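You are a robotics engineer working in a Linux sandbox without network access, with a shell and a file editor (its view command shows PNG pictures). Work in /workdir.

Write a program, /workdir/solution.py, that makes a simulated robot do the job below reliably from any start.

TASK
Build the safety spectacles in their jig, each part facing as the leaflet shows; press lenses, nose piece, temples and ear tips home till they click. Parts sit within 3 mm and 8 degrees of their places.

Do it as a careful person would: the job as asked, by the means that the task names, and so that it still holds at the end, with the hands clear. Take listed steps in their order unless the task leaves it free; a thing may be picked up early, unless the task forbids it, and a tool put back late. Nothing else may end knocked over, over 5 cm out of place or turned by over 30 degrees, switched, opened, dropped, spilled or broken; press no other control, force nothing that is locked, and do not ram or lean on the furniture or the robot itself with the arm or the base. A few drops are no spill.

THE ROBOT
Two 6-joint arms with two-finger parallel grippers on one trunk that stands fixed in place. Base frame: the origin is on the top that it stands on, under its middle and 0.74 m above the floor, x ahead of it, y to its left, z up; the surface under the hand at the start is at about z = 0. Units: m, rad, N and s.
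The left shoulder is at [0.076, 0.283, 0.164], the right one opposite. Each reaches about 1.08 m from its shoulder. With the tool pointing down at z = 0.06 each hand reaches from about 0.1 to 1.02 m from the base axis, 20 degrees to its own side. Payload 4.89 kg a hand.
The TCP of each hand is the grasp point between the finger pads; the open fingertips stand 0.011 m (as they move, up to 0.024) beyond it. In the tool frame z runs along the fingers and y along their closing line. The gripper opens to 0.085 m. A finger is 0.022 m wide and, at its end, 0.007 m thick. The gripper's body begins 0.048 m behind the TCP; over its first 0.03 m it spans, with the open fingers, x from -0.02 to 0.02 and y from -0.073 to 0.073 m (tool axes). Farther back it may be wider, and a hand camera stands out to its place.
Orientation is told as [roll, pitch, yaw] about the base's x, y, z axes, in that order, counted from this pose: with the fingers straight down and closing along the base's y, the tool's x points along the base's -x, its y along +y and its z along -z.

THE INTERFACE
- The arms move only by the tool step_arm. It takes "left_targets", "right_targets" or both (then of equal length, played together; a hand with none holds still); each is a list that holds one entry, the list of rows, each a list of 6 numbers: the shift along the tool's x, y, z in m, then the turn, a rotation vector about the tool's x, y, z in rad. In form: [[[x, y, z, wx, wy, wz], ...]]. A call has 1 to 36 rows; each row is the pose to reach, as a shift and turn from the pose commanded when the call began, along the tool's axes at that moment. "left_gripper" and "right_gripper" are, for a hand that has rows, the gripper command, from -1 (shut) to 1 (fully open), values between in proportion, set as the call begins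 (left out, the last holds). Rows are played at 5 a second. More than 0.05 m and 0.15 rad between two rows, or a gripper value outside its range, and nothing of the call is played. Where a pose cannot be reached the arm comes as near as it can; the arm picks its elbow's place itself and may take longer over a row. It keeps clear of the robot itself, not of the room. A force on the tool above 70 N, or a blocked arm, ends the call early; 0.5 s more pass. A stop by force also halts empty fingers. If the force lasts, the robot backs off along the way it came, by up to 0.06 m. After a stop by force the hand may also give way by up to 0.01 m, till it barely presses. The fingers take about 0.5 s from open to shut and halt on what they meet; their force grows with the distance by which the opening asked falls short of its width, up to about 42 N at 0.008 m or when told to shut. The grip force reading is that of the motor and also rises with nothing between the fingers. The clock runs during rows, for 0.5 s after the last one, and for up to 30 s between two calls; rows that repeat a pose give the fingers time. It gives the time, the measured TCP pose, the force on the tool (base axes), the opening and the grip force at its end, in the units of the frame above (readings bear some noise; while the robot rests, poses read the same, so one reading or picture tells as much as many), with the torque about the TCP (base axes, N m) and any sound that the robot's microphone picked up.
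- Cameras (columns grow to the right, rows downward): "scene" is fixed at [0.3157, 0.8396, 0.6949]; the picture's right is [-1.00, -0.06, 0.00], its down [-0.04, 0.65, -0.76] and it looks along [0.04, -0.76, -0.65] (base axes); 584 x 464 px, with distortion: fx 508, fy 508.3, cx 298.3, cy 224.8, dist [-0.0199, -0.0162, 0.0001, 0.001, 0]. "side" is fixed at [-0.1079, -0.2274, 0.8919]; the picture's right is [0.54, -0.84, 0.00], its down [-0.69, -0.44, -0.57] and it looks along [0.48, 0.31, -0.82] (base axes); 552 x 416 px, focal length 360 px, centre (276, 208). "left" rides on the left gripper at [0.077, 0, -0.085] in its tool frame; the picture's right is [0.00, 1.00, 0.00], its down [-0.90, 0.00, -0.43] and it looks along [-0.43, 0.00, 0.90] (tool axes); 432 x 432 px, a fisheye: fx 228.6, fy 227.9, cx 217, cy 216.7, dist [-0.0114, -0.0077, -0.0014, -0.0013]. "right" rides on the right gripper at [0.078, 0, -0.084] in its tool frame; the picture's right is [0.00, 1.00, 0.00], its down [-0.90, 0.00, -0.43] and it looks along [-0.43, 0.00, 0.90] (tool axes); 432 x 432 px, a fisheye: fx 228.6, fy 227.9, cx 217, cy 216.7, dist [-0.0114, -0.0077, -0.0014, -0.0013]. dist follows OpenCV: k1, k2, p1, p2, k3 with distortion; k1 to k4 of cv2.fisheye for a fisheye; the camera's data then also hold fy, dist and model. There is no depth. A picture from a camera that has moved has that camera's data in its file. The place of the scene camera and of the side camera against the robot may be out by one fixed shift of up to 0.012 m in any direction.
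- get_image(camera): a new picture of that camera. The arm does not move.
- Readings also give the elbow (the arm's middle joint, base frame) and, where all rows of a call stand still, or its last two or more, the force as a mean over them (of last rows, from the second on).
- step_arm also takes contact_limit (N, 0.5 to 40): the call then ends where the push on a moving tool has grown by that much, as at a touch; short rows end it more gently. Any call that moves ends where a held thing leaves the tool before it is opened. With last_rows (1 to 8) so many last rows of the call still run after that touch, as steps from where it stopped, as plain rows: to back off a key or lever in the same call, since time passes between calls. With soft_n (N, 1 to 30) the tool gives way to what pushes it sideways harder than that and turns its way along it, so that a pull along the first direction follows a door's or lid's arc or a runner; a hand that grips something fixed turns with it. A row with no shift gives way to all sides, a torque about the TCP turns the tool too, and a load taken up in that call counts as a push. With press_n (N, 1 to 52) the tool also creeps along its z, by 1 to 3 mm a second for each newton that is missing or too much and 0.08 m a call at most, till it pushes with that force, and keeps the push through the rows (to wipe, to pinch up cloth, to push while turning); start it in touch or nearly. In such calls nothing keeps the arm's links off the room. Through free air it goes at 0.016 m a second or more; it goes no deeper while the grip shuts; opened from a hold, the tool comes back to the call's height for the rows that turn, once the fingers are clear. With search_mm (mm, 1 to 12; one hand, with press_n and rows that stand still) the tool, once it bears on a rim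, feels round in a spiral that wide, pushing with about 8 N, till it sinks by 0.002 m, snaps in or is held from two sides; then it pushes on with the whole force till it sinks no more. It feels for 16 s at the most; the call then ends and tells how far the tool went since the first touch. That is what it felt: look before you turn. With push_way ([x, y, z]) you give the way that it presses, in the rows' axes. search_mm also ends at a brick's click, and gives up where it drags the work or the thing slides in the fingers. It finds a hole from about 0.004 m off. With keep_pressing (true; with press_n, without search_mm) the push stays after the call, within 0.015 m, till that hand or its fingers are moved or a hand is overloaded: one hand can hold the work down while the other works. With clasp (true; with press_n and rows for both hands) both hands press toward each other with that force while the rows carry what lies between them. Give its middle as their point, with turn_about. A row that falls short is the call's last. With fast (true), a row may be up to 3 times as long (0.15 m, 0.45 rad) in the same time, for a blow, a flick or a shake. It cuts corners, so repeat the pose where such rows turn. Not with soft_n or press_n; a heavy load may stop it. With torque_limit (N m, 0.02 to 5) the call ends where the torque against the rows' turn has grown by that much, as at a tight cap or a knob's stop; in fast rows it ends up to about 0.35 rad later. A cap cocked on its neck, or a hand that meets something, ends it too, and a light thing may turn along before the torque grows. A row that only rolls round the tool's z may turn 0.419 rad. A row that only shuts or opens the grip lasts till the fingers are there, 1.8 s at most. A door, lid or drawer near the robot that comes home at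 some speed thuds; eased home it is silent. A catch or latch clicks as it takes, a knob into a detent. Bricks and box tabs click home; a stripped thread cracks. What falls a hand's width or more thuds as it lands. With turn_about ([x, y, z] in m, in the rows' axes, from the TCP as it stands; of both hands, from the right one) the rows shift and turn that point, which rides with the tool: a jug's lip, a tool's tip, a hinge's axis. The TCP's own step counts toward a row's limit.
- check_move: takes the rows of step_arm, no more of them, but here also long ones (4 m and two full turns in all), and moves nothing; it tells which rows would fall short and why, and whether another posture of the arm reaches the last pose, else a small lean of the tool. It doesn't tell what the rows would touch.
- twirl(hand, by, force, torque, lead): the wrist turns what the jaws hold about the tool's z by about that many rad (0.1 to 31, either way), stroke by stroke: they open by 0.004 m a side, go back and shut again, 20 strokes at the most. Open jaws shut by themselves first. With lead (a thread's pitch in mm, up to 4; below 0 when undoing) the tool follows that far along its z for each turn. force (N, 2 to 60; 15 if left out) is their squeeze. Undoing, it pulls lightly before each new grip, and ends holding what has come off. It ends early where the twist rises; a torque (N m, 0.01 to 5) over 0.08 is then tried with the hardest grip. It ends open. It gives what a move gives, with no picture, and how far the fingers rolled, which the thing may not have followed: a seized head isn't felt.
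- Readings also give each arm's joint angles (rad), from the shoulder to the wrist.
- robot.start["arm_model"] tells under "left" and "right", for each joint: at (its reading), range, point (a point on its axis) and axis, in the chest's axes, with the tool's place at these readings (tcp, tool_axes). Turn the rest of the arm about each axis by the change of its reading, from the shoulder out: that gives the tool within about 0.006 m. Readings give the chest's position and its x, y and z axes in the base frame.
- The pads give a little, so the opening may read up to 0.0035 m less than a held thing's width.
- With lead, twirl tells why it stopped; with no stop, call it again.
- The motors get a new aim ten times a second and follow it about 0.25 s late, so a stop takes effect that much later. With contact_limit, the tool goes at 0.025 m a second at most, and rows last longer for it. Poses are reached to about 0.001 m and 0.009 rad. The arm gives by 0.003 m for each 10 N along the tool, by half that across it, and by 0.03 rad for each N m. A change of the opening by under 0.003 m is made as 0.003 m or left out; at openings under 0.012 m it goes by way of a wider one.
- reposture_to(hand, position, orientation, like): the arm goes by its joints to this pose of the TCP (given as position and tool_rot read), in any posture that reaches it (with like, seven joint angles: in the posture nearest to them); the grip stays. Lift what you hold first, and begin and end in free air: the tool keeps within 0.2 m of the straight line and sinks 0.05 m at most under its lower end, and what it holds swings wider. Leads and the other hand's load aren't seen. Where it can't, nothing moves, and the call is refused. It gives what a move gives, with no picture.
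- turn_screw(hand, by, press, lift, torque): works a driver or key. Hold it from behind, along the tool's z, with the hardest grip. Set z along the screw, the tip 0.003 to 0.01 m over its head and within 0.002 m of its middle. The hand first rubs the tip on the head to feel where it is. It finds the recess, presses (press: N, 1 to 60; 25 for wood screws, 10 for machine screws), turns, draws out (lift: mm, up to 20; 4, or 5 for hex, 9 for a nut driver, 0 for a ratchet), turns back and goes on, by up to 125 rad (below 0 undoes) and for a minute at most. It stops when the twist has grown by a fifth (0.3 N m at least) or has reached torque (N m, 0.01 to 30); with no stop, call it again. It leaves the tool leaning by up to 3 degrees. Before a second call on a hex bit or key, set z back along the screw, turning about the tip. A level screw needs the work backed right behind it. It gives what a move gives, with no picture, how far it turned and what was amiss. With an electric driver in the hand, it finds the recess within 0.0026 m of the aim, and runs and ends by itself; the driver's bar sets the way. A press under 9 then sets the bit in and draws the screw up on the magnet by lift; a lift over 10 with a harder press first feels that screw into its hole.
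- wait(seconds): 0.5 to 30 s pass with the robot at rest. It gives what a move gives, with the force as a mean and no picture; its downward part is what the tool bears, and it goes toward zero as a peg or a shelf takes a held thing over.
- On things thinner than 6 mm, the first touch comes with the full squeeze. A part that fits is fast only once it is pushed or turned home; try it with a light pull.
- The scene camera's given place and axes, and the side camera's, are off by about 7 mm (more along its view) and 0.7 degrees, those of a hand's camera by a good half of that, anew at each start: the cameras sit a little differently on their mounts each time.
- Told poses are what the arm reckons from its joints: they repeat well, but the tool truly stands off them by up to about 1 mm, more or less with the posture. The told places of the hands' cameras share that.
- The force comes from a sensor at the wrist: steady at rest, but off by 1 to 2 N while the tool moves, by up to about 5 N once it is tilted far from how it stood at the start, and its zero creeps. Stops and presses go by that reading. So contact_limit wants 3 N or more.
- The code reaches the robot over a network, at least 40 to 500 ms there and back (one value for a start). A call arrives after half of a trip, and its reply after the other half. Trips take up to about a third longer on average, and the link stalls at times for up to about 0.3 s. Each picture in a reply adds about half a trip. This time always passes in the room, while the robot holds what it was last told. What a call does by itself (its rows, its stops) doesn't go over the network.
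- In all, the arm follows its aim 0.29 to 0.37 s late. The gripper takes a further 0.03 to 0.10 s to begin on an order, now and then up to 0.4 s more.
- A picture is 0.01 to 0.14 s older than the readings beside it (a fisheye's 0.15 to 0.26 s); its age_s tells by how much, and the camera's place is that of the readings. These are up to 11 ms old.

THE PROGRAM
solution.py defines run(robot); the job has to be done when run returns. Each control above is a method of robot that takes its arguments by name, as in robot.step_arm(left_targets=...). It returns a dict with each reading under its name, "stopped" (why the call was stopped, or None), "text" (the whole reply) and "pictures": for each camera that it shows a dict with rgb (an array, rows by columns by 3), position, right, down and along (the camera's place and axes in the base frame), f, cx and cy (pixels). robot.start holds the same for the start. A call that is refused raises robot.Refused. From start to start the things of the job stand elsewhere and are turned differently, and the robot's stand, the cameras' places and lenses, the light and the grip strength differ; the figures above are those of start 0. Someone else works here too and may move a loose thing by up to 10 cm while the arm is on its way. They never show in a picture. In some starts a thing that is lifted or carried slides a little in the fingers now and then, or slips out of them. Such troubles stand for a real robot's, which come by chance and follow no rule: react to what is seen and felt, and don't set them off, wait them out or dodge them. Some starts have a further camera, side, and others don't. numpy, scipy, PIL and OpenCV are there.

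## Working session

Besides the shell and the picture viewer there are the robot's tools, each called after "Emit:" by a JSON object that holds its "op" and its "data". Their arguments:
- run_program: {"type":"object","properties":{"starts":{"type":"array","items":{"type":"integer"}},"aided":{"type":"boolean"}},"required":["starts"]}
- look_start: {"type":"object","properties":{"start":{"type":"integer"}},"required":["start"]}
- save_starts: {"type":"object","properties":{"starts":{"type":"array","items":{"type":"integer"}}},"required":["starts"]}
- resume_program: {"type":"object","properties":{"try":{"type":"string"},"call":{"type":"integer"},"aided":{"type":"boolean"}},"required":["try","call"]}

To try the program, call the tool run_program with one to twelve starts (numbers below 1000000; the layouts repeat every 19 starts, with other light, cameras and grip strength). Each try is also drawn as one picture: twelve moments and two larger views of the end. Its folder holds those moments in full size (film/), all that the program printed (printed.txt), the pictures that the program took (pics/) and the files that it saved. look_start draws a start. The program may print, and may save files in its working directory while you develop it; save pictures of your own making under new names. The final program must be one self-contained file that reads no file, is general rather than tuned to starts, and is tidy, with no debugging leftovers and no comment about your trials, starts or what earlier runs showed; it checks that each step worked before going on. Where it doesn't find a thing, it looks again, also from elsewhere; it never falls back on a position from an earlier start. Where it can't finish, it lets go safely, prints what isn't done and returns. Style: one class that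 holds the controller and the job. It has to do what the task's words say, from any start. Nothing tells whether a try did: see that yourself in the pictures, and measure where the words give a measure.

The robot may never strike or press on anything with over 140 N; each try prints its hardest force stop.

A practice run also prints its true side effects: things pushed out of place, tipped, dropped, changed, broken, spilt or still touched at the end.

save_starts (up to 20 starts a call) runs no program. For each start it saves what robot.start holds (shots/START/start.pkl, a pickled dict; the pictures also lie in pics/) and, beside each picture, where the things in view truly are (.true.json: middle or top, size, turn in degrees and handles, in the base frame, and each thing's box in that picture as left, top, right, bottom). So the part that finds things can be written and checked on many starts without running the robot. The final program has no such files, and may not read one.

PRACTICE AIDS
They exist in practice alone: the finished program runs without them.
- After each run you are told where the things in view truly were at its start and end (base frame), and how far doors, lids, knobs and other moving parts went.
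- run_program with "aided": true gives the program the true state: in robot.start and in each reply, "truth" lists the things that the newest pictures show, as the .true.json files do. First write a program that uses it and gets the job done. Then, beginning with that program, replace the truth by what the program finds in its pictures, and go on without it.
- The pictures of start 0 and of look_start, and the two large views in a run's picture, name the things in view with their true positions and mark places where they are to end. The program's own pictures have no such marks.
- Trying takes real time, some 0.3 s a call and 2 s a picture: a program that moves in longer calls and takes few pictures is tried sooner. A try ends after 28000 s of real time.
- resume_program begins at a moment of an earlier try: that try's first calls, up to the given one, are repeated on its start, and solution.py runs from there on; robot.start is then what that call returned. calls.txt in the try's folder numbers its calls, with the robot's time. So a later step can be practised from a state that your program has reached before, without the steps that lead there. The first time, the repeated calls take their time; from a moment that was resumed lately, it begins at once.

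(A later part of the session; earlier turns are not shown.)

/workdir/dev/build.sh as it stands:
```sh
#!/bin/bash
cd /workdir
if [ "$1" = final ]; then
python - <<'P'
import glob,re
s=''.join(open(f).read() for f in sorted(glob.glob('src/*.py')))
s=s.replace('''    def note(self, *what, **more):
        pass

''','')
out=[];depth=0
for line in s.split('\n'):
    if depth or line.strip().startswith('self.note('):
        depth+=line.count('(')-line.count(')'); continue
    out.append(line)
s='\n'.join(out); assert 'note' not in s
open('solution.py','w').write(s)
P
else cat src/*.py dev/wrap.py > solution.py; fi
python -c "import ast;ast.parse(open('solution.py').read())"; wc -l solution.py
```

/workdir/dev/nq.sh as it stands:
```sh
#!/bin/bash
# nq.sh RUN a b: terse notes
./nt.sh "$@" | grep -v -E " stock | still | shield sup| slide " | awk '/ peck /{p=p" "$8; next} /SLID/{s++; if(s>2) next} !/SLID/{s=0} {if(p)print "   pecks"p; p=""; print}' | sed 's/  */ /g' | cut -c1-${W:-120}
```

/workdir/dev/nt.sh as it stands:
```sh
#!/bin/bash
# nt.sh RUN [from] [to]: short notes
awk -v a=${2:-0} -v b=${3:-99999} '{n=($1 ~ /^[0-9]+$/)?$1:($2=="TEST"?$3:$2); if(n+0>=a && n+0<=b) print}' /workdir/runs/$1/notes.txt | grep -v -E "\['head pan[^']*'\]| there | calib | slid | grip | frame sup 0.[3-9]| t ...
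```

Emit:
{"op": "run_program", "data": {"starts": [1006,1012,1013,1014,1015,1016,1017,1018,1019,1025,1044,1063], "aided": true}}

```text
start 1006: the program ran to its end; ended at 858 s after 481 calls; force stops 0; side effects: none; picture: runs/046_start1006/film.png
truly, at the start (base frame, m): side shield middle [0.396, -0.222, 0.029], turned 4.0 degrees; side shield middle [0.225, -0.152, 0.017], turned -38.0 degrees; nose piece middle [0.401, -0.019, 0.006], turned 43.0 degrees; safety lens middle [0.243, 0.259, 0.025], turned -101.0 degrees; safety frame temple middle [0.307, -0.194, 0.066], turned -81.0 degrees; ear tip middle [0.319, -0.314, 0.034], turned -81.0 degrees; safety lens middle [0.226, 0.171, 0.025], turned -101.0 degrees; safety frame temple middle [0.378, -0.183, 0.066], turned -81.0 degrees; ear tip middle [0.39, -0.303, 0.034], turned -81.0 degrees; leaflet middle [0.597, 0.097, 0.133], turned -100.0 degrees; sealed poly bag box middle [0.68, -0.52, 0.035], turned -93.0 degrees; temple holder middle [0.348, -0.249, 0.015], turned -81.0 degrees; safety frame front middle [0.3, 0.0, 0.03], turned -90.0 degrees; steel test ball middle [0.399, 0.315, 0.012], turned -118.0 degrees
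truly, at the end (base frame, m): side shield middle [0.298, -0.067, 0.051], turned -88.0 degrees; side shield middle [0.298, 0.066, 0.051], turned -88.0 degrees; nose piece middle [0.301, 0.0, 0.035], turned -90.0 degrees; safety lens middle [0.3, 0.033, 0.031], turned -90.0 degrees; safety frame temple middle [0.31, 0.066, 0.088], turned -90.0 degrees; ear tip middle [0.306, -0.067, 0.157], turned -90.0 degrees; safety lens middle [0.3, -0.033, 0.031], turned -90.0 degrees; safety frame temple middle [0.309, -0.067, 0.088], turned -90.0 degrees; ear tip middle [0.306, 0.066, 0.157], turned -90.0 degrees; sealed screw box middle [0.67, 0.524, 0.105], turned -86.0 degrees; steel test ball middle [0.399, 0.315, 0.012], turned -118.0 degrees; odds tin middle [0.399, 0.315, 0.009], turned -118.0 degrees
truly, parts that move: safety frame bench lamp switch turns from 0 (shut) to 20 (open) degrees: 20 at the start, 20 to 20 on the way, 20 at the end
the spectacles are built
END built 9 calls 481 sim 858 real 1343 cpu 99 moved331 moved378

start 1012: the program ran to its end; ended at 927 s after 517 calls; force stops 0; side effects: none; picture: runs/046_start1012/film.png
truly, at the start (base frame, m): side shield middle [0.103, 0.067, 0.017], turned -160.0 degrees; side shield middle [0.272, 0.107, 0.005], turned 146.0 degrees; nose piece middle [0.316, 0.162, 0.006], turned -111.0 degrees; safety lens middle [0.235, 0.313, 0.025], turned -106.0 degrees; safety frame temple middle [0.142, -0.194, 0.066], turned -59.0 degrees; ear tip middle [0.197, -0.301, 0.034], turned -59.0 degrees; safety lens middle [0.21, 0.226, 0.025], turned -106.0 degrees; safety frame temple middle [0.204, -0.158, 0.066], turned -59.0 degrees; ear tip middle [0.259, -0.264, 0.034],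 turned -59.0 degrees; leaflet middle [0.501, -0.025, 0.133], turned -93.0 degrees; sealed poly bag box middle [0.58, -0.47, 0.035], turned -93.0 degrees; sealed screw box middle [0.57, 0.574, 0.105], turned -86.0 degrees
truly, at the end (base frame, m): side shield middle [0.197, -0.017, 0.051], turned -90.0 degrees; side shield middle [0.198, 0.116, 0.051], turned -90.0 degrees; nose piece middle [0.201, 0.049, 0.035], turned -90.0 degrees; safety lens middle [0.2, 0.016, 0.031], turned -90.0 degrees; safety frame temple middle [0.209, 0.116, 0.088], turned -90.0 degrees; ear tip middle [0.205, -0.017, 0.157], turned -90.0 degrees; safety lens middle [0.2, 0.082, 0.031], turned -90.0 degrees; safety frame temple middle [0.209, -0.017, 0.088], turned -90.0 degrees; ear tip middle [0.205, 0.116, 0.157], turned -90.0 degrees; sealed screw box middle [0.57, 0.574, 0.105], turned -86.0 degrees; sealed poly bag box middle [0.58, -0.47, 0.035], turned -93.0 degrees; sealed screw box middle [0.57, 0.58, 0.035], turned -93.0 degrees
the spectacles are built
END built 9 calls 517 sim 927 real 1355 cpu 108 moved357 moved407

start 1013: the program ran to its end; ended at 1075 s after 601 calls; force stops 0; side effects: none; picture: runs/046_start1013/film.png
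truly, at the start (base frame, m): side shield middle [0.346, 0.04, 0.025], turned 167.0 degrees; side shield middle [0.462, -0.197, 0.004], turned 125.0 degrees; nose piece middle [0.45, 0.1, 0.006], turned -51.0 degrees; safety lens middle [0.266, 0.306, 0.025], turned -86.0 degrees; safety frame temple middle [0.299, -0.173, 0.066], turned -57.0 degrees; ear tip middle [0.359, -0.277, 0.034], turned -57.0 degrees; safety lens middle [0.272, 0.216, 0.025], turned -86.0 degrees; safety frame temple middle [0.359, -0.134, 0.066], turned -57.0 degrees; ear tip middle [0.419, -0.238, 0.034], turned -57.0 degrees; sealed poly bag box middle [0.68, -0.47, 0.035], turned -93.0 degrees; leaflet middle [0.595, 0.024, 0.133], turned -87.0 degrees; temple holder middle [0.359, -0.205, 0.015], turned -57.0 degrees; sealed screw box middle [0.67, 0.574, 0.105], turned -86.0 degrees; safety frame front middle [0.3, 0.05, 0.03], turned -90.0 degrees
truly, at the end (base frame, m): side shield middle [0.298, 0.117, 0.051], turned -90.0 degrees; side shield middle [0.298, -0.016, 0.051], turned -89.0 degrees; nose piece middle [0.301, 0.05, 0.035], turned -90.0 degrees; safety lens middle [0.3, 0.083, 0.031], turned -90.0 degrees; safety frame temple middle [0.31, -0.016, 0.088], turned -89.0 degrees; ear tip middle [0.306, -0.016, 0.157], turned -90.0 degrees; safety lens middle [0.3, 0.017, 0.031], turned -90.0 degrees; safety frame temple middle [0.309, 0.117, 0.088], turned -90.0 degrees; ear tip middle [0.305, 0.117, 0.157], turned -90.0 degrees; sealed screw box middle [0.67, 0.574, 0.105], turned -86.0 degrees; sealed poly bag box middle [0.68, -0.47, 0.035], turned -93.0 degrees
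truly, parts that move: safety frame bench lamp switch turns from 0 (shut) to 20 (open) degrees: 20 at the start, 20 to 20 on the way, 20 at the end
the side shield slipped out of the fingers
the spectacles are built
END built 9 calls 601 sim 1074 real 1566 cpu 179 slid228 slid273 moved323 moved502

start 1014: the program ran to its end; ended at 1011 s after 586 calls; force stops 0; side effects: none; picture: runs/046_start1014/film.png
truly, at the start (base frame, m): side shield middle [0.414, -0.177, 0.017], turned 6.0 degrees; side shield middle [0.401, 0.03, 0.017], turned 31.0 degrees; nose piece middle [0.175, 0.252, 0.011], turned 147.0 degrees; safety lens middle [0.299, 0.359, 0.025], turned -109.0 degrees; safety frame temple middle [0.274, -0.082, 0.066], turned -104.0 degrees; ear tip middle [0.239, -0.197, 0.034], turned -104.0 degrees; safety lens middle [0.27, 0.274, 0.025], turned -109.0 degrees; safety frame temple middle [0.344, -0.099, 0.066], turned -104.0 degrees; ear tip middle [0.308, -0.214, 0.034], turned -104.0 degrees; leaflet middle [0.555, 0.092, 0.133], turned -89.0 degrees; steel test ball middle [0.404, 0.345, 0.012], turned -78.0 degrees; odds tin middle [0.404, 0.345, 0.009], turned -78.0 degrees; sealed poly bag box middle [0.68, -0.42, 0.035], turned -93.0 degrees; safety frame front middle [0.3, 0.1, 0.03], turned -90.0 degrees; temple holder middle [0.291, -0.148, 0.015], turned -104.0 degrees; lens rest middle [0.257, 0.326, 0.011], turned -109.0 degrees
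truly, at the end (base frame, m): side shield middle [0.297, 0.034, 0.051], turned -93.0 degrees; side shield middle [0.298, 0.167, 0.051], turned -90.0 degrees; nose piece middle [0.301, 0.1, 0.035], turned -90.0 degrees; safety lens middle [0.3, 0.133, 0.031], turned -91.0 degrees; safety frame temple middle [0.309, 0.167, 0.088], turned -90.0 degrees; ear tip middle [0.306, 0.167, 0.157], turned -91.0 degrees; safety lens middle [0.3, 0.067, 0.031], turned -91.0 degrees; safety frame temple middle [0.308, 0.034, 0.088], turned -90.0 degrees; ear tip middle [0.305, 0.034, 0.157], turned -91.0 degrees; steel test ball middle [0.404, 0.345, 0.012], turned -78.0 degrees; odds tin middle [0.404, 0.345, 0.009], turned -78.0 degrees; sealed screw box middle [0.67, 0.624, 0.105], turned -86.0 degrees; sealed poly bag box middle [0.68, -0.42, 0.035], turned -93.0 degrees
truly, parts that move: safety frame bench lamp switch turns from 0 (shut) to 20 (open) degrees: 20 at the start, 20 to 20 on the way, 20 at the end
the nose piece is not where it was seen
the spectacles are built
END built 9 calls 586 sim 1011 real 1419 cpu 116 moved153 moved434 slid483 moved484

start 1015: the program ran to its end; ended at 839 s after 489 calls; force stops 0; side effects: none; picture: runs/046_start1015/film.png
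truly, at the start (base frame, m): side shield middle [0.314, -0.061, 0.017], turned 134.0 degrees; side shield middle [0.193, 0.095, 0.022], turned 51.0 degrees; nose piece middle [0.14, -0.02, 0.006], turned 20.0 degrees; safety lens middle [0.334, 0.314, 0.025], turned -82.0 degrees; safety frame temple middle [0.125, -0.148, 0.066], turned -90.0 degrees; ear tip middle [0.118, -0.268, 0.034], turned -90.0 degrees; safety lens middle [0.346, 0.225, 0.025], turned -82.0 degrees; safety frame temple middle [0.197, -0.148, 0.066], turned -90.0 degrees; ear tip middle [0.19, -0.268, 0.034], turned -90.0 degrees; leaflet middle [0.524, 0.09, 0.133], turned -90.0 degrees; sealed poly bag box middle [0.63, -0.47, 0.035], turned -93.0 degrees; safety frame front middle [0.25, 0.05, 0.03], turned -90.0 degrees; lens rest middle [0.311, 0.266, 0.011], turned -82.0 degrees
truly, at the end (base frame, m): side shield middle [0.247, -0.016, 0.051], turned -90.0 degrees; side shield middle [0.248, 0.117, 0.051], turned -90.0 degrees; nose piece middle [0.251, 0.05, 0.035], turned -89.0 degrees; safety lens middle [0.25, 0.083, 0.031], turned -90.0 degrees; safety frame temple middle [0.259, 0.116, 0.088], turned -90.0 degrees; ear tip middle [0.256, 0.117, 0.157], turned -91.0 degrees; safety lens middle [0.25, 0.017, 0.031], turned -90.0 degrees; safety frame temple middle [0.259, -0.017, 0.088], turned -90.0 degrees; ear tip middle [0.255, -0.016, 0.157], turned -90.0 degrees; sealed screw box middle [0.62, 0.574, 0.105], turned -86.0 degrees; sealed poly bag box middle [0.63, -0.47, 0.035], turned -93.0 degrees; sealed screw box middle [0.62, 0.58, 0.035], turned -93.0 degrees
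truly, parts that move: safety frame bench lamp switch turns from 0 (shut) to 20 (open) degrees: 20 at the start, 20 to 20 on the way, 20 at the end
the spectacles are built
END built 9 calls 489 sim 839 real 1319 cpu 104 moved335 moved384

start 1016: the program ran to its end; ended at 871 s after 471 calls; force stops 0; side effects: none; picture: runs/046_start1016/film.png
truly, at the start (base frame, m): side shield middle [0.383, 0.103, 0.017], turned 71.0 degrees; side shield middle [0.216, -0.307, 0.029], turned 111.0 degrees; nose piece middle [0.375, -0.101, 0.006], turned 78.0 degrees; safety lens middle [0.334, 0.267, 0.025], turned -86.0 degrees; safety frame temple middle [0.182, -0.225, 0.066], turned -52.0 degrees; ear tip middle [0.251, -0.323, 0.034], turned -52.0 degrees; safety lens middle [0.34, 0.177, 0.025], turned -86.0 degrees; safety frame temple middle [0.238, -0.181, 0.066], turned -52.0 degrees; ear tip middle [0.308, -0.279, 0.034], turned -52.0 degrees; leaflet middle [0.596, 0.0, 0.133], turned -88.0 degrees; sealed poly bag box middle [0.68, -0.52, 0.035], turned -93.0 degrees; lens rest middle [0.307, 0.22, 0.011], turned -86.0 degrees; safety frame front middle [0.3, 0.0, 0.03], turned -90.0 degrees; temple holder middle [0.245, -0.252, 0.015], turned -52.0 degrees; sealed screw box middle [0.67, 0.524, 0.105], turned -86.0 degrees; steel test ball middle [0.32, 0.39, 0.012], turned -76.0 degrees
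truly, at the end (base frame, m): side shield middle [0.298, 0.067, 0.051], turned -90.0 degrees; side shield middle [0.298, -0.066, 0.051], turned -90.0 degrees; nose piece middle [0.301, 0.0, 0.035], turned -89.0 degrees; safety lens middle [0.3, 0.033, 0.031], turned -90.0 degrees; safety frame temple middle [0.309, 0.067, 0.088], turned -90.0 degrees; ear tip middle [0.306, -0.066, 0.157], turned -90.0 degrees; safety lens middle [0.3, -0.033, 0.031], turned -90.0 degrees; safety frame temple middle [0.309, -0.066, 0.088], turned -90.0 degrees; ear tip middle [0.305, 0.067, 0.157], turned -90.0 degrees; sealed screw box middle [0.67, 0.524, 0.105], turned -86.0 degrees; steel test ball middle [0.32, 0.39, 0.012], turned -76.0 degrees; odds tin middle [0.32, 0.39, 0.009], turned -76.0 degrees
truly, parts that move: safety frame bench lamp switch turns from 0 (shut) to 20 (open) degrees: 20 at the start, 20 to 20 on the way, 20 at the end
the spectacles are built
END built 9 calls 471 sim 871 real 1190 cpu 96 moved319 moved371

start 1017: the program ran to its end; ended at 985 s after 512 calls; force stops 0; side effects: none; picture: runs/046_start1017/film.png
truly, at the start (base frame, m): side shield middle [0.333, -0.306, 0.017], turned 104.0 degrees; side shield middle [0.308, -0.073, 0.009], turned -93.0 degrees; nose piece middle [0.215, -0.006, 0.006], turned -7.0 degrees; safety lens middle [0.352, 0.311, 0.025], turned -91.0 degrees; safety frame temple middle [0.341, -0.113, 0.066], turned -91.0 degrees; ear tip middle [0.332, -0.233, 0.034], turned -91.0 degrees; safety lens middle [0.35, 0.221, 0.025], turned -91.0 degrees; safety frame temple middle [0.413, -0.114, 0.066], turned -91.0 degrees; ear tip middle [0.404, -0.234, 0.034], turned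 -91.0 degrees; leaflet middle [0.587, 0.034, 0.133], turned -88.0 degrees; sealed poly bag box middle [0.68, -0.47, 0.035], turned -93.0 degrees; safety frame front middle [0.3, 0.05, 0.03], turned -90.0 degrees; lens rest middle [0.321, 0.267, 0.011], turned -91.0 degrees; temple holder middle [0.372, -0.174, 0.015], turned -91.0 degrees
truly, at the end (base frame, m): side shield middle [0.297, -0.016, 0.051], turned -91.0 degrees; side shield middle [0.299, 0.116, 0.051], turned -91.0 degrees; nose piece middle [0.301, 0.05, 0.035], turned -90.0 degrees; safety lens middle [0.3, 0.083, 0.031], turned -91.0 degrees; safety frame temple middle [0.308, -0.017, 0.088], turned -91.0 degrees; ear tip middle [0.304, -0.017, 0.157], turned -91.0 degrees; safety lens middle [0.3, 0.017, 0.031], turned -91.0 degrees; safety frame temple middle [0.31, 0.116, 0.088], turned -91.0 degrees; ear tip middle [0.306, 0.116, 0.157], turned -91.0 degrees; sealed screw box middle [0.67, 0.574, 0.105], turned -86.0 degrees; steel test ball middle [0.363, 0.408, 0.012], turned -75.0 degrees; odds tin middle [0.363, 0.408, 0.009], turned -75.0 degrees; sealed poly bag box middle [0.68, -0.47, 0.035], turned -93.0 degrees
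truly, parts that move: safety frame bench lamp switch turns from 0 (shut) to 20 (open) degrees: 20 at the start, 20 to 20 on the way, 20 at the end
the spectacles are built
END built 9 calls 512 sim 985 real 1393 cpu 105 moved356 moved409

start 1018: the program ran to its end; ended at 797 s after 465 calls; force stops 0; side effects: none; picture: runs/046_start1018/film.png
truly, at the start (base frame, m): side shield middle [0.377, -0.208, 0.017], turned -96.0 degrees; side shield middle [0.163, -0.32, 0.017], turned -31.0 degrees; nose piece middle [0.145, 0.018, 0.006], turned -8.0 degrees; safety lens middle [0.239, 0.265, 0.025], turned -106.0 degrees; safety frame temple middle [0.237, -0.17, 0.066], turned -90.0 degrees; ear tip middle [0.231, -0.29, 0.034], turned -90.0 degrees; safety lens middle [0.215, 0.179, 0.025], turned -106.0 degrees; safety frame temple middle [0.309, -0.17, 0.066], turned -90.0 degrees; ear tip middle [0.303, -0.29, 0.034], turned -90.0 degrees; leaflet middle [0.53, 0.114, 0.133], turned -108.0 degrees; sealed poly bag box middle [0.63, -0.52, 0.035], turned -93.0 degrees; safety frame front middle [0.25, 0.0, 0.03], turned -90.0 degrees
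truly, at the end (base frame, m): side shield middle [0.248, 0.067, 0.051], turned -90.0 degrees; side shield middle [0.247, -0.066, 0.051], turned -90.0 degrees; nose piece middle [0.251, 0.0, 0.035], turned -91.0 degrees; safety lens middle [0.25, 0.033, 0.031], turned -90.0 degrees; safety frame temple middle [0.259, -0.066, 0.088], turned -91.0 degrees; ear tip middle [0.255, -0.066, 0.157], turned -90.0 degrees; safety lens middle [0.25, -0.033, 0.031], turned -90.0 degrees; safety frame temple middle [0.26, 0.067, 0.088], turned -90.0 degrees; ear tip middle [0.256, 0.067, 0.157], turned -90.0 degrees; sealed screw box middle [0.62, 0.524, 0.105], turned -86.0 degrees; sealed poly bag box middle [0.63, -0.52, 0.035], turned -93.0 degrees; sealed screw box middle [0.62, 0.53, 0.035], turned -93.0 degrees; leaflet middle [0.53, 0.114, 0.133], turned -108.0 degrees
truly, parts that move: safety frame bench lamp switch turns from 0 (shut) to 20 (open) degrees: 20 at the start, 20 to 20 on the way, 20 at the end
the spectacles are built
END built 9 calls 465 sim 797 real 1207 cpu 101 moved305 moved356

start 1019: the program ran to its end; ended at 1024 s after 513 calls; force stops 0; side effects: none; picture: runs/046_start1019/film.png
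truly, at the start (base frame, m): side shield middle [0.26, -0.092, 0.025], turned -89.0 degrees; side shield middle [0.348, -0.179, 0.017], turned 129.0 degrees; nose piece middle [0.085, 0.027, 0.006], turned -96.0 degrees; safety lens middle [0.242, 0.27, 0.025], turned -101.0 degrees; safety frame temple middle [0.226, -0.167, 0.066], turned -96.0 degrees; ear tip middle [0.207, -0.285, 0.034], turned -96.0 degrees; safety lens middle [0.224, 0.182, 0.025], turned -101.0 degrees; safety frame temple middle [0.298, -0.174, 0.066], turned -96.0 degrees; ear tip middle [0.279, -0.293, 0.034], turned -96.0 degrees; leaflet middle [0.518, -0.088, 0.133], turned -90.0 degrees; sealed poly bag box middle [0.63, -0.52, 0.035], turned -93.0 degrees; safety frame front middle [0.25, 0.0, 0.03], turned -90.0 degrees; temple holder middle [0.253, -0.23, 0.015], turned -96.0 degrees; lens rest middle [0.203, 0.232, 0.011], turned -101.0 degrees
truly, at the end (base frame, m): side shield middle [0.247, -0.067, 0.051], turned -91.0 degrees; side shield middle [0.248, 0.066, 0.051], turned -91.0 degrees; nose piece middle [0.251, 0.0, 0.035], turned -91.0 degrees; safety lens middle [0.25, 0.033, 0.031], turned -90.0 degrees; safety frame temple middle [0.258, -0.067, 0.088], turned -91.0 degrees; ear tip middle [0.256, 0.066, 0.157], turned -91.0 degrees; safety lens middle [0.25, -0.033, 0.031], turned -91.0 degrees; safety frame temple middle [0.26, 0.066, 0.088], turned -91.0 degrees; ear tip middle [0.255, -0.067, 0.157], turned -91.0 degrees; sealed screw box middle [0.62, 0.524, 0.105], turned -86.0 degrees; steel test ball middle [0.362, 0.385, 0.012], turned -85.0 degrees; odds tin middle [0.362, 0.385, 0.009], turned -85.0 degrees; sealed screw box middle [0.62, 0.53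, 0.035], turned -93.0 degrees; sealed poly bag box middle [0.63, -0.52, 0.035], turned -93.0 degrees
truly, parts that move: safety frame bench lamp switch turns from 0 (shut) to 20 (open) degrees: 20 at the start, 20 to 20 on the way, 20 at the end
the spectacles are built
END built 9 calls 513 sim 1023 real 1439 cpu 102 moved320 moved404

start 1025: the program ran to its end; ended at 1043 s after 609 calls; force stops 0; side effects: none; picture: runs/046_start1025/film.png
truly, at the start (base frame, m): side shield middle [0.396, -0.222, 0.029], turned 4.0 degrees; side shield middle [0.225, -0.152, 0.017], turned -38.0 degrees; nose piece middle [0.401, -0.019, 0.006], turned 43.0 degrees; safety lens middle [0.243, 0.259, 0.025], turned -101.0 degrees; safety frame temple middle [0.307, -0.194, 0.066], turned -81.0 degrees; ear tip middle [0.319, -0.314, 0.034], turned -81.0 degrees; safety lens middle [0.226, 0.171, 0.025], turned -101.0 degrees; safety frame temple middle [0.378, -0.183, 0.066], turned -81.0 degrees; ear tip middle [0.39, -0.303, 0.034], turned -81.0 degrees; leaflet middle [0.597, 0.097, 0.133], turned -100.0 degrees; temple holder middle [0.348, -0.249, 0.015], turned -81.0 degrees; sealed poly bag box middle [0.68, -0.52, 0.035], turned -93.0 degrees; safety frame front middle [0.3, 0.0, 0.03], turned -90.0 degrees; steel test ball middle [0.399, 0.315, 0.012], turned -118.0 degrees; odds tin middle [0.399, 0.315, 0.009], turned -118.0 degrees
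truly, at the end (base frame, m): side shield middle [0.298, -0.066, 0.051], turned -93.0 degrees; side shield middle [0.298, 0.066, 0.051], turned -90.0 degrees; nose piece middle [0.301, 0.0, 0.035], turned -90.0 degrees; safety lens middle [0.3, 0.033, 0.031], turned -90.0 degrees; safety frame temple middle [0.31, -0.067, 0.088], turned -90.0 degrees; ear tip middle [0.306, -0.067, 0.157], turned -91.0 degrees; safety lens middle [0.3, -0.033, 0.031], turned -90.0 degrees; safety frame temple middle [0.309, 0.066, 0.088], turned -90.0 degrees; ear tip middle [0.306, 0.066, 0.157], turned -90.0 degrees; sealed screw box middle [0.67, 0.524, 0.105], turned -86.0 degrees; steel test ball middle [0.399, 0.315, 0.012], turned -118.0 degrees; odds tin middle [0.399, 0.315, 0.009], turned -118.0 degrees
truly, parts that move: safety frame bench lamp switch turns from 0 (shut) to 20 (open) degrees: 20 at the start, 20 to 20 on the way, 20 at the end
the side shield slipped out of the fingers
the spectacles are built
END built 9 calls 609 sim 1043 real 1482 cpu 127 slid194 moved329 slid369 moved509

start 1044: the program ran to its end; ended at 856 s after 481 calls; force stops 0; side effects: none; picture: runs/046_start1044/film.png
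truly, at the start (base frame, m): side shield middle [0.396, -0.222, 0.029], turned 4.0 degrees; side shield middle [0.225, -0.152, 0.017], turned -38.0 degrees; nose piece middle [0.401, -0.019, 0.006], turned 43.0 degrees; safety lens middle [0.243, 0.259, 0.025], turned -101.0 degrees; safety frame temple middle [0.307, -0.194, 0.066], turned -81.0 degrees; ear tip middle [0.319, -0.314, 0.034], turned -81.0 degrees; safety lens middle [0.226, 0.171, 0.025], turned -101.0 degrees; safety frame temple middle [0.378, -0.183, 0.066], turned -81.0 degrees; ear tip middle [0.39, -0.303, 0.034], turned -81.0 degrees; leaflet middle [0.597, 0.097, 0.133], turned -100.0 degrees; sealed poly bag box middle [0.68, -0.52, 0.035], turned -93.0 degrees; safety frame front middle [0.3, 0.0, 0.03], turned -90.0 degrees; steel test ball middle [0.399, 0.315, 0.012], turned -118.0 degrees; odds tin middle [0.399, 0.315, 0.009], turned -118.0 degrees
truly, at the end (base frame, m): side shield middle [0.299, -0.067, 0.051], turned -89.0 degrees; side shield middle [0.297, 0.066, 0.051], turned -90.0 degrees; nose piece middle [0.301, -0.001, 0.035], turned -88.0 degrees; safety lens middle [0.3, 0.033, 0.031], turned -89.0 degrees; safety frame temple middle [0.31, -0.067, 0.088], turned -90.0 degrees; ear tip middle [0.306, -0.067, 0.157], turned -90.0 degrees; safety lens middle [0.3, -0.033, 0.031], turned -90.0 degrees; safety frame temple middle [0.309, 0.066, 0.088], turned -89.0 degrees; ear tip middle [0.305, 0.066, 0.157], turned -89.0 degrees; sealed screw box middle [0.67, 0.524, 0.105], turned -86.0 degrees; steel test ball middle [0.399, 0.315, 0.012], turned -118.0 degrees; odds tin middle [0.399, 0.315, 0.009], turned -118.0 degrees
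truly, parts that move: safety frame bench lamp switch turns from 0 (shut) to 20 (open) degrees: 20 at the start, 20 to 20 on the way, 20 at the end
the spectacles are built
END built 9 calls 481 sim 855 real 1296 cpu 103 moved334 moved381

start 1063: the program ran to its end; ended at 998 s after 544 calls; force stops 0; side effects: none; picture: runs/046_start1063/film.png
truly, at the start (base frame, m): side shield middle [0.396, -0.222, 0.029], turned 4.0 degrees; side shield middle [0.225, -0.152, 0.017], turned -38.0 degrees; nose piece middle [0.401, -0.019, 0.006], turned 43.0 degrees; safety lens middle [0.243, 0.259, 0.025], turned -101.0 degrees; safety frame temple middle [0.307, -0.194, 0.066], turned -81.0 degrees; ear tip middle [0.319, -0.314, 0.034], turned -81.0 degrees; safety lens middle [0.226, 0.171, 0.025], turned -101.0 degrees; safety frame temple middle [0.378, -0.183, 0.066], turned -81.0 degrees; ear tip middle [0.39, -0.303, 0.034], turned -81.0 degrees; leaflet middle [0.597, 0.097, 0.133], turned -100.0 degrees; sealed poly bag box middle [0.68, -0.52, 0.035], turned -93.0 degrees; safety frame front middle [0.3, 0.0, 0.03], turned -90.0 degrees; steel test ball middle [0.399, 0.315, 0.012], turned -118.0 degrees; temple holder middle [0.348, -0.249, 0.015], turned -81.0 degrees; odds tin middle [0.399, 0.315, 0.009], turned -118.0 degrees
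truly, at the end (base frame, m): side shield middle [0.298, -0.067, 0.051], turned -90.0 degrees; side shield middle [0.298, 0.066, 0.051], turned -91.0 degrees; nose piece middle [0.301, -0.001, 0.035], turned -90.0 degrees; safety lens middle [0.3, 0.033, 0.031], turned -90.0 degrees; safety frame temple middle [0.309, -0.067, 0.088], turned -90.0 degrees; ear tip middle [0.306, -0.067, 0.157], turned -92.0 degrees; safety lens middle [0.3, -0.033, 0.031], turned -90.0 degrees; safety frame temple middle [0.309, 0.066, 0.088], turned -90.0 degrees; ear tip middle [0.306, 0.066, 0.157], turned -90.0 degrees; sealed screw box middle [0.67, 0.524, 0.105], turned -86.0 degrees; steel test ball middle [0.399, 0.315, 0.012], turned -118.0 degrees; odds tin middle [0.399, 0.315, 0.009], turned -118.0 degrees
truly, parts that move: safety frame bench lamp switch turns from 0 (shut) to 20 (open) degrees: 20 at the start, 20 to 20 on the way, 20 at the end
the ear tip slipped out of the fingers
the spectacles are built
END built 9 calls 544 sim 997 real 1434 cpu 114 slid105 slid280 moved327 moved374
```

```bash
cd /workdir/dev; for d in ../runs/046_*; do echo "== $(basename $d)"; grep -E "calib" $d/notes.txt | awk '{printf "%s ", $4}'; echo; grep -E "####|MOVED|SLID|   ! " $d/notes.txt | grep -v "head pan" | cut -c1-170 | head -14; done
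```

```text
== 046_start1006
0.90 0.82 0.83 0.85 
   MOVED 331 side shield by 38 to [298, 66, 51]
   MOVED 378 side shield by 38 to [298, -67, 51]
== 046_start1012
0.92 0.90 0.84 0.85 
   MOVED 357 side shield by 38 to [197, 116, 51]
   MOVED 407 side shield by 39 to [197, -17, 51]
== 046_start1013
0.93 0.90 0.85 0.82 
   SLID 228 temple [0.3, 0.8, 2.5] y0 t0 w 3.9
   SLID 273 temple [0.0, 0.3, 2.8] y0 t0 w 3.9
   MOVED 323 side shield by 51 to [297, 116, 51]
   ! 396 ['stopped in row 5 (right hand): the held thing left the tool; the commanded pose is now the measured one']
  396 trouble #### the side shield slipped out of the fingers 
   MOVED 502 side shield by 38 to [298, -16, 51]
== 046_start1014
0.94 0.89 0.83 0.88 
   MOVED 153 nose piece by 54 to [123, 237, 8]
  167 trouble #### the nose piece is not where it was seen 
   MOVED 434 side shield by 38 to [298, 167, 51]
   SLID 483 side shield [0.1, 2.1, -0.2] y0 t0 w 9.2
   MOVED 484 side shield by 39 to [297, 34, 51]
== 046_start1015
0.83 0.90 0.86 0.85 
   MOVED 335 side shield by 37 to [249, 117, 51]
   MOVED 384 side shield by 38 to [248, -16, 51]
== 046_start1016
0.92 0.92 0.84 0.84 
   MOVED 319 side shield by 39 to [297, 67, 51]
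   MOVED 371 side shield by 38 to [298, -66, 51]
== 046_start1017
0.93 0.87 0.83 0.87 
   MOVED 356 side shield by 39 to [297, 116, 51]
   MOVED 409 side shield by 38 to [297, -17, 51]
== 046_start1018
0.90 0.91 0.87 0.85 
   MOVED 305 side shield by 38 to [248, 67, 51]
   MOVED 356 side shield by 38 to [248, -67, 51]
== 046_start1019
0.85 0.84 0.88 0.85 
   MOVED 320 side shield by 38 to [248, 67, 51]
   MOVED 404 side shield by 38 to [247, -67, 51]
== 046_start1025
0.92 0.92 0.83 0.83 
   SLID 194 nose piece [-1.2, 1.9, -0.5] y0 t0 w 14.4
   MOVED 329 side shield by 38 to [298, 66, 51]
   ! 369 ['heard: thud', 'stopped in row 7 (right hand): the held thing left the tool; the commanded pose is now the measured one']
   SLID 369 side shield [-123.5, 52.8, 192.0] y105 t-89 w 0.0
  369 trouble #### the side shield slipped out of the fingers 
   MOVED 509 side shield by 38 to [297, -66, 51]
== 046_start1044
0.91 0.92 0.84 0.85 
   MOVED 334 side shield by 39 to [298, 66, 51]
   MOVED 381 side shield by 37 to [299, -67, 51]
== 046_start1063
0.74 0.88 0.80 0.84 
   SLID 105 lens [-2.4, 0.7, 0.8] y0 t0 w 34.0
   SLID 280 temple [-0.0, -0.5, 2.3] y0 t0 w 4.0
   MOVED 327 side shield by 38 to [297, 67, 51]
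   MOVED 374 side shield by 38 to [299, -67, 51]
   ! 448 ['stopped in row 7 (right hand): the held thing left the tool; the commanded pose is now the measured one']
  448 trouble #### the ear tip slipped out of the fingers 
```

```bash
cd /workdir/dev && W=230 ./nt.sh 046_start1014 0 230 | grep -v peck; echo; grep stock ../runs/046_start1006/notes.txt | cut -c1-420; ./nq.sh 046_start1006 0 999
```

```text
31 stock lens 0.93 [-0.2, -0.4, -2.0] y1 t3 | lens 0.90 [-0.0, -0.7, -1.8] y1 t4 | ear  0.94 [-1.5, -0.3, -0.5] y0 t0 | ear  0.94 [-0.6, -1.4, -0.5] y0 t0 | nose 0.79 [-1.6, -1.5, -0.6] y6 t-6 | temp 0.79 [-0.8, -1.3, 0.4] y0 t0 |
66 stock lens 0.89 [-0.0, -0.7, -0.6] y1 t0 | lens 0.87 [0.1, -0.8, -0.8] y1 t0 | ear  0.97 [-0.8, -0.8, -0.3] y0 t0 | ear  0.94 [-0.2, -1.5, -0.1] y0 t0 | nose 0.86 [-0.8, -1.2, -0.2] y-1 t-2 | temp 0.70 [-0.6, -1.0, 0.4] y0 t0 |
 81 plan lens left lean 0/0 w 33.7 open 48 cost -0.4 score 0.97  err [0.1, -0.7, -0.3] y1 t0 
  92 held sup 0.86 n 115 moved [-0.5, 0.1, -0.0, -1.4, 0.2, -0.1] err [0.1, -0.3, 0.1] y0 t0 
  103 press push 28.9 sunk -1.8 snap
 123 plan lens left lean 0/0 w 33.7 open 48 cost -0.4 score 0.98  err [0.1, -1.1, -0.5] y0 t0 
  134 held sup 0.79 n 114 moved [-0.6, 0.1, 0.0, -1.9, 0.1, -0.0] err [-0.6, -0.7, -0.4] y0 t-1 
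  145 press push 23.6 sunk -1.3 snap
   MOVED 153 nose piece by 54 to [123, 237, 8]
  167 trouble #### the nose piece is not where it was seen 
199 stock ear  0.99 [-1.5, -0.7, -0.5] y0 t0 | ear  0.97 [-0.5, -1.2, -0.6] y0 t0 | nose 0.84 [0.1, -1.2, 0.8] y2 t0 | temp 0.79 [-0.7, -0.3, 0.3] y0 t0 | temp 0.76 [-0.8, -1.3, 0.4] y0 t0 | side 0.66 [-1.0, -0.9, -0.9] y-1 t3 | s
  209 seated high -0.0 
 228 plan nose piece left lean 45/45 w 26.7 open 41 cost 4.4 score 0.94 VIA TABLE err [0.0, -1.2, -0.1] y0 t0 

31 stock lens 0.90 [-0.5, -1.0, -2.5] y-180 t1 | lens 0.88 [-0.8, -0.6, -1.9] y-180 t2 | ear  0.88 [-0.6, -1.5, -0.4] y0 t0 | ear  0.81 [-0.1, -1.8, -0.3] y0 t0 | nose 0.40 [0.2, 0.1, 5.1] y53 t77 | temp 0.65 [-0.1, -1.5, 0.4] y0 t0 | temp 0.65 [0.4, -1.4, 0.4] y0 t0 | side 0.68 [0.4, -0.8, -1.6] y0 t3 | side 0.59 [-0.8, -1.5, 3.0] y-4 t5 clutter 1
66 stock lens 0.85 [-0.3, -0.3, -0.8] y2 t1 | lens 0.78 [-0.7, -0.8, -1.4] y3 t3 | ear  0.88 [-0.6, -1.5, -0.4] y0 t0 | ear  0.68 [-0.4, -1.8, -0.4] y0 t0 | nose 0.71 [0.4, -0.1, 0.2] y-1 t3 | temp 0.68 [-0.2, -1.3, 0.5] y0 t0 | temp 0.59 [0.5, -1.4, 0.4] y0 t0 | side 0.69 [2.0, -1.1, 0.9] y3 t2 | side 0.56 [0.6, -1.7, -2.8] y1 t13 clutter 14
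 85 plan lens right lean 0/0 w 33.7 open 48 cost -0.4 score 0.99 err [0.8, -0.5, -0.2] y0 t0 
 95 held sup 0.95 n 104 moved [0.9, 0.1, -0.0, -0.8, 0.2, -0.1] err [0.8, -0.5, -0.4] y0 t-1 
 pecks 1.2
 107 press push 33.6 sunk -1.1 snap
 130 plan lens left lean 0/0 w 33.7 open 48 cost -0.4 score 0.92 err [-0.8, -1.1, -0.3] y1 t0 
 140 held sup 0.93 n 118 moved [0.3, 0.0, 0.1, -1.8, 0.1, -0.1] err [-0.7, -0.9, -0.8] y0 t0 
 pecks 2.4
 152 press push 31.5 sunk -1.3 snap
 177 plan nose piece right lean 15/0 w 12.4 open 26 cost -0.1 score 0.94 err [0.8, -0.5, 0.5] y1 t0 
 189 held sup 0.70 n 81 moved [0.8, -0.9, 0.3, -0.3, -0.6, 0.5] err [0.4, -1.0, 1.2] y0 t-3 
 pecks 5.0 7.1 3.6
 206 press push 38.8 sunk -1.7 snap
 229 plan temple right lean 0/0 w 3.9 open 18 cost -1.3 score 0.86 err [0.8, -1.0, -0.2] y0 t0 
 241 held sup 0.82 n 85 moved [0.3, -1.0, 0.0, -1.1, -1.8, 0.2] err [0.8, -0.6, -0.6] y0 t0 
 pecks 0.7
 245 press push 16.7 sunk -1.2 snap
 273 plan temple right lean 0/0 w 3.9 open 18 cost -1.3 score 0.85 err [0.5, -1.0, 0.2] y0 t0 
 285 held sup 0.79 n 84 moved [0.1, -1.1, -0.1, -1.5, -1.7, 0.1] err [0.4, -1.1, -0.5] y0 t0 
 pecks 1.5
 288 press push 9.5 sunk -1.3 snap
 314 plan side shield right lean 0/0 w 9.1 open 23 cost -0.7 score 0.92 err [1.1, -0.8, -0.1] y1 t0 
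 325 held sup 0.90 n 69 moved [0.5, -0.6, 0.4, 0.1, 0.3, -0.6] err [0.7, -0.9, 0.4] y0 t-1 
 pecks 102.0
 MOVED 331 side shield by 38 to [298, 66, 51]
 360 plan side shield right lean 0/0 w 9.1 open 23 cost -0.4 score 0.86 err [1.2, -0.6, -0.1] y0 t0 
 372 held sup 0.88 n 69 moved [0.6, -1.0, 0.4, 0.4, -0.1, -0.3] err [-0.3, -1.2, 0.0] y0 t1 
 pecks 102.7
 MOVED 378 side shield by 38 to [298, -67, 51]
 407 plan ear tip right lean 0/0 w 9.0 open 23 cost -1.3 score 1.03 err [0.7, -0.8, -0.4] y0 t0 
 419 held sup 0.83 n 68 moved [0.3, -0.8, 0.2, 1.1, -1.5, 0.7] err [1.1, -0.9, 0.4] y0 t0 
 pecks 6.4
 422 press push 19.0 sunk -5.7 snap
 444 plan ear tip right lean 0/0 w 9.0 open 23 cost -1.3 score 1.07 err [0.6, -1.0, -0.8] y0 t0 
 456 held sup 0.73 n 79 moved [0.2, -0.7, 0.1, 1.1, -2.7, 0.7] err [0.8, -1.3, 0.0] y1 t0 
 pecks 4.9
 459 press push 22.5 sunk -4.8 snap
 478 seated high 1.4 
```

```bash
cd /workdir && dev/build.sh final && cp -r src src_046 && cp solution.py dev/solution_047.py && md5sum solution.py && awk 'length>120' solution.py | wc -l; grep -n "note\|truth\|pickle\|open(" solution.py; diff dev/solution_045.py solution.py
```

```text
2041 solution.py
38a542378e1d672e4a274df0f82b878e  solution.py
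0
709,710c709,713
< def match_flat(views, colour, height, patches, yaws, taken=()):
<     """The best place on the table for a pattern of (x0, x1, y0, y1 in mm, weight) patches."""
---
> def match_flat(views, colour, height, patches, yaws, taken=(), unseen=0.5):
>     """The best place on the table for a pattern of (x0, x1, y0, y1 in mm, weight) patches.
> 
>     Places that no view shows are taken to have the colour by the share unseen.
>     """
714c717
<     field = ((2 * share - 1) * np.minimum(count, 1)).astype(np.float32)
---
>     field = (2 * (share - unseen) * np.minimum(count, 1)).astype(np.float32)
762c765
<     """The frame's pose: of the places that look like it, that whose outline fits the most views."""
---
>     """A score and a pose, perhaps half a turn off, for the place at which the frame's outline fits the most views."""
766,767c769,770
<     for _ in range(3):
<         rough = in_jig(match_flat(views, "blue", 0.03, rims, range(-180, 180, 6), taken)[1])
---
>     for _ in range(5):
>         rough = in_jig(match_flat(views, "faint", 0.03, rims, range(-180, 180, 6), taken, unseen=0)[1])
769,771c772,773
<         fits += [fit(SHAPES["frame"], "blue", T, views, freedom(T, (20, 20, 10, 0, 0, 5)), (), (8, 5, 3))
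<                  for T in (rough, rough @ turn("z", 180))]
<     return in_jig(max(fits, key=lambda found: found.support * found.count).pose)
---
>         fits.append(fit(SHAPES["frame"], "striped", rough, views, freedom(rough, (20, 20, 10, 0, 0, 5)), (), (8, 5, 3)))
>     return max(((found.support * found.count, in_jig(found.pose)) for found in fits), key=lambda one: one[0])
1339c1341
<         """Finds how a camera sits on its hand, from its views of the frame."""
---
>         """Finds how a camera sits on its hand and which way round the frame lies, from its views of the frame."""
1341,1343c1343,1345
<         shape, T = SHAPES["frame"], self.frame.pose
<         found = fit(shape, "blue", T, views, freedom(T, (15, 15, 0, 0, 0, 5)), (), (14, 10, 7, 5, 3, 2, 2),
<                     [0.005, 0.005, 0.01, 0.01, 0.01, 0.01])
---
>         found = max((fit(SHAPES["frame"], "striped", T, views, freedom(T, (15, 15, 0, 0, 0, 5)), (),
>                          (14, 10, 7, 5, 3, 2, 2), [0.005, 0.005, 0.01, 0.01, 0.01, 0.01])
>                      for T in (self.frame.pose, self.frame.pose @ turn("z", 180))), key=lambda one: one.support)
1362,1365c1364,1368
<         for hand in HANDS:
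<             own = [view for view in views if view.hand == hand]
<             self.frame.pose = find_frame(own)
<             self.calibrate(hand, own)
---
>         found = {hand: find_frame([view for view in views if view.hand == hand]) for hand in HANDS}
>         keener = max(HANDS, key=lambda hand: found[hand][0])
>         self.frame.pose = found[keener][1]
>         for hand in (keener, OTHER[keener]):
>             self.calibrate(hand, views)
```

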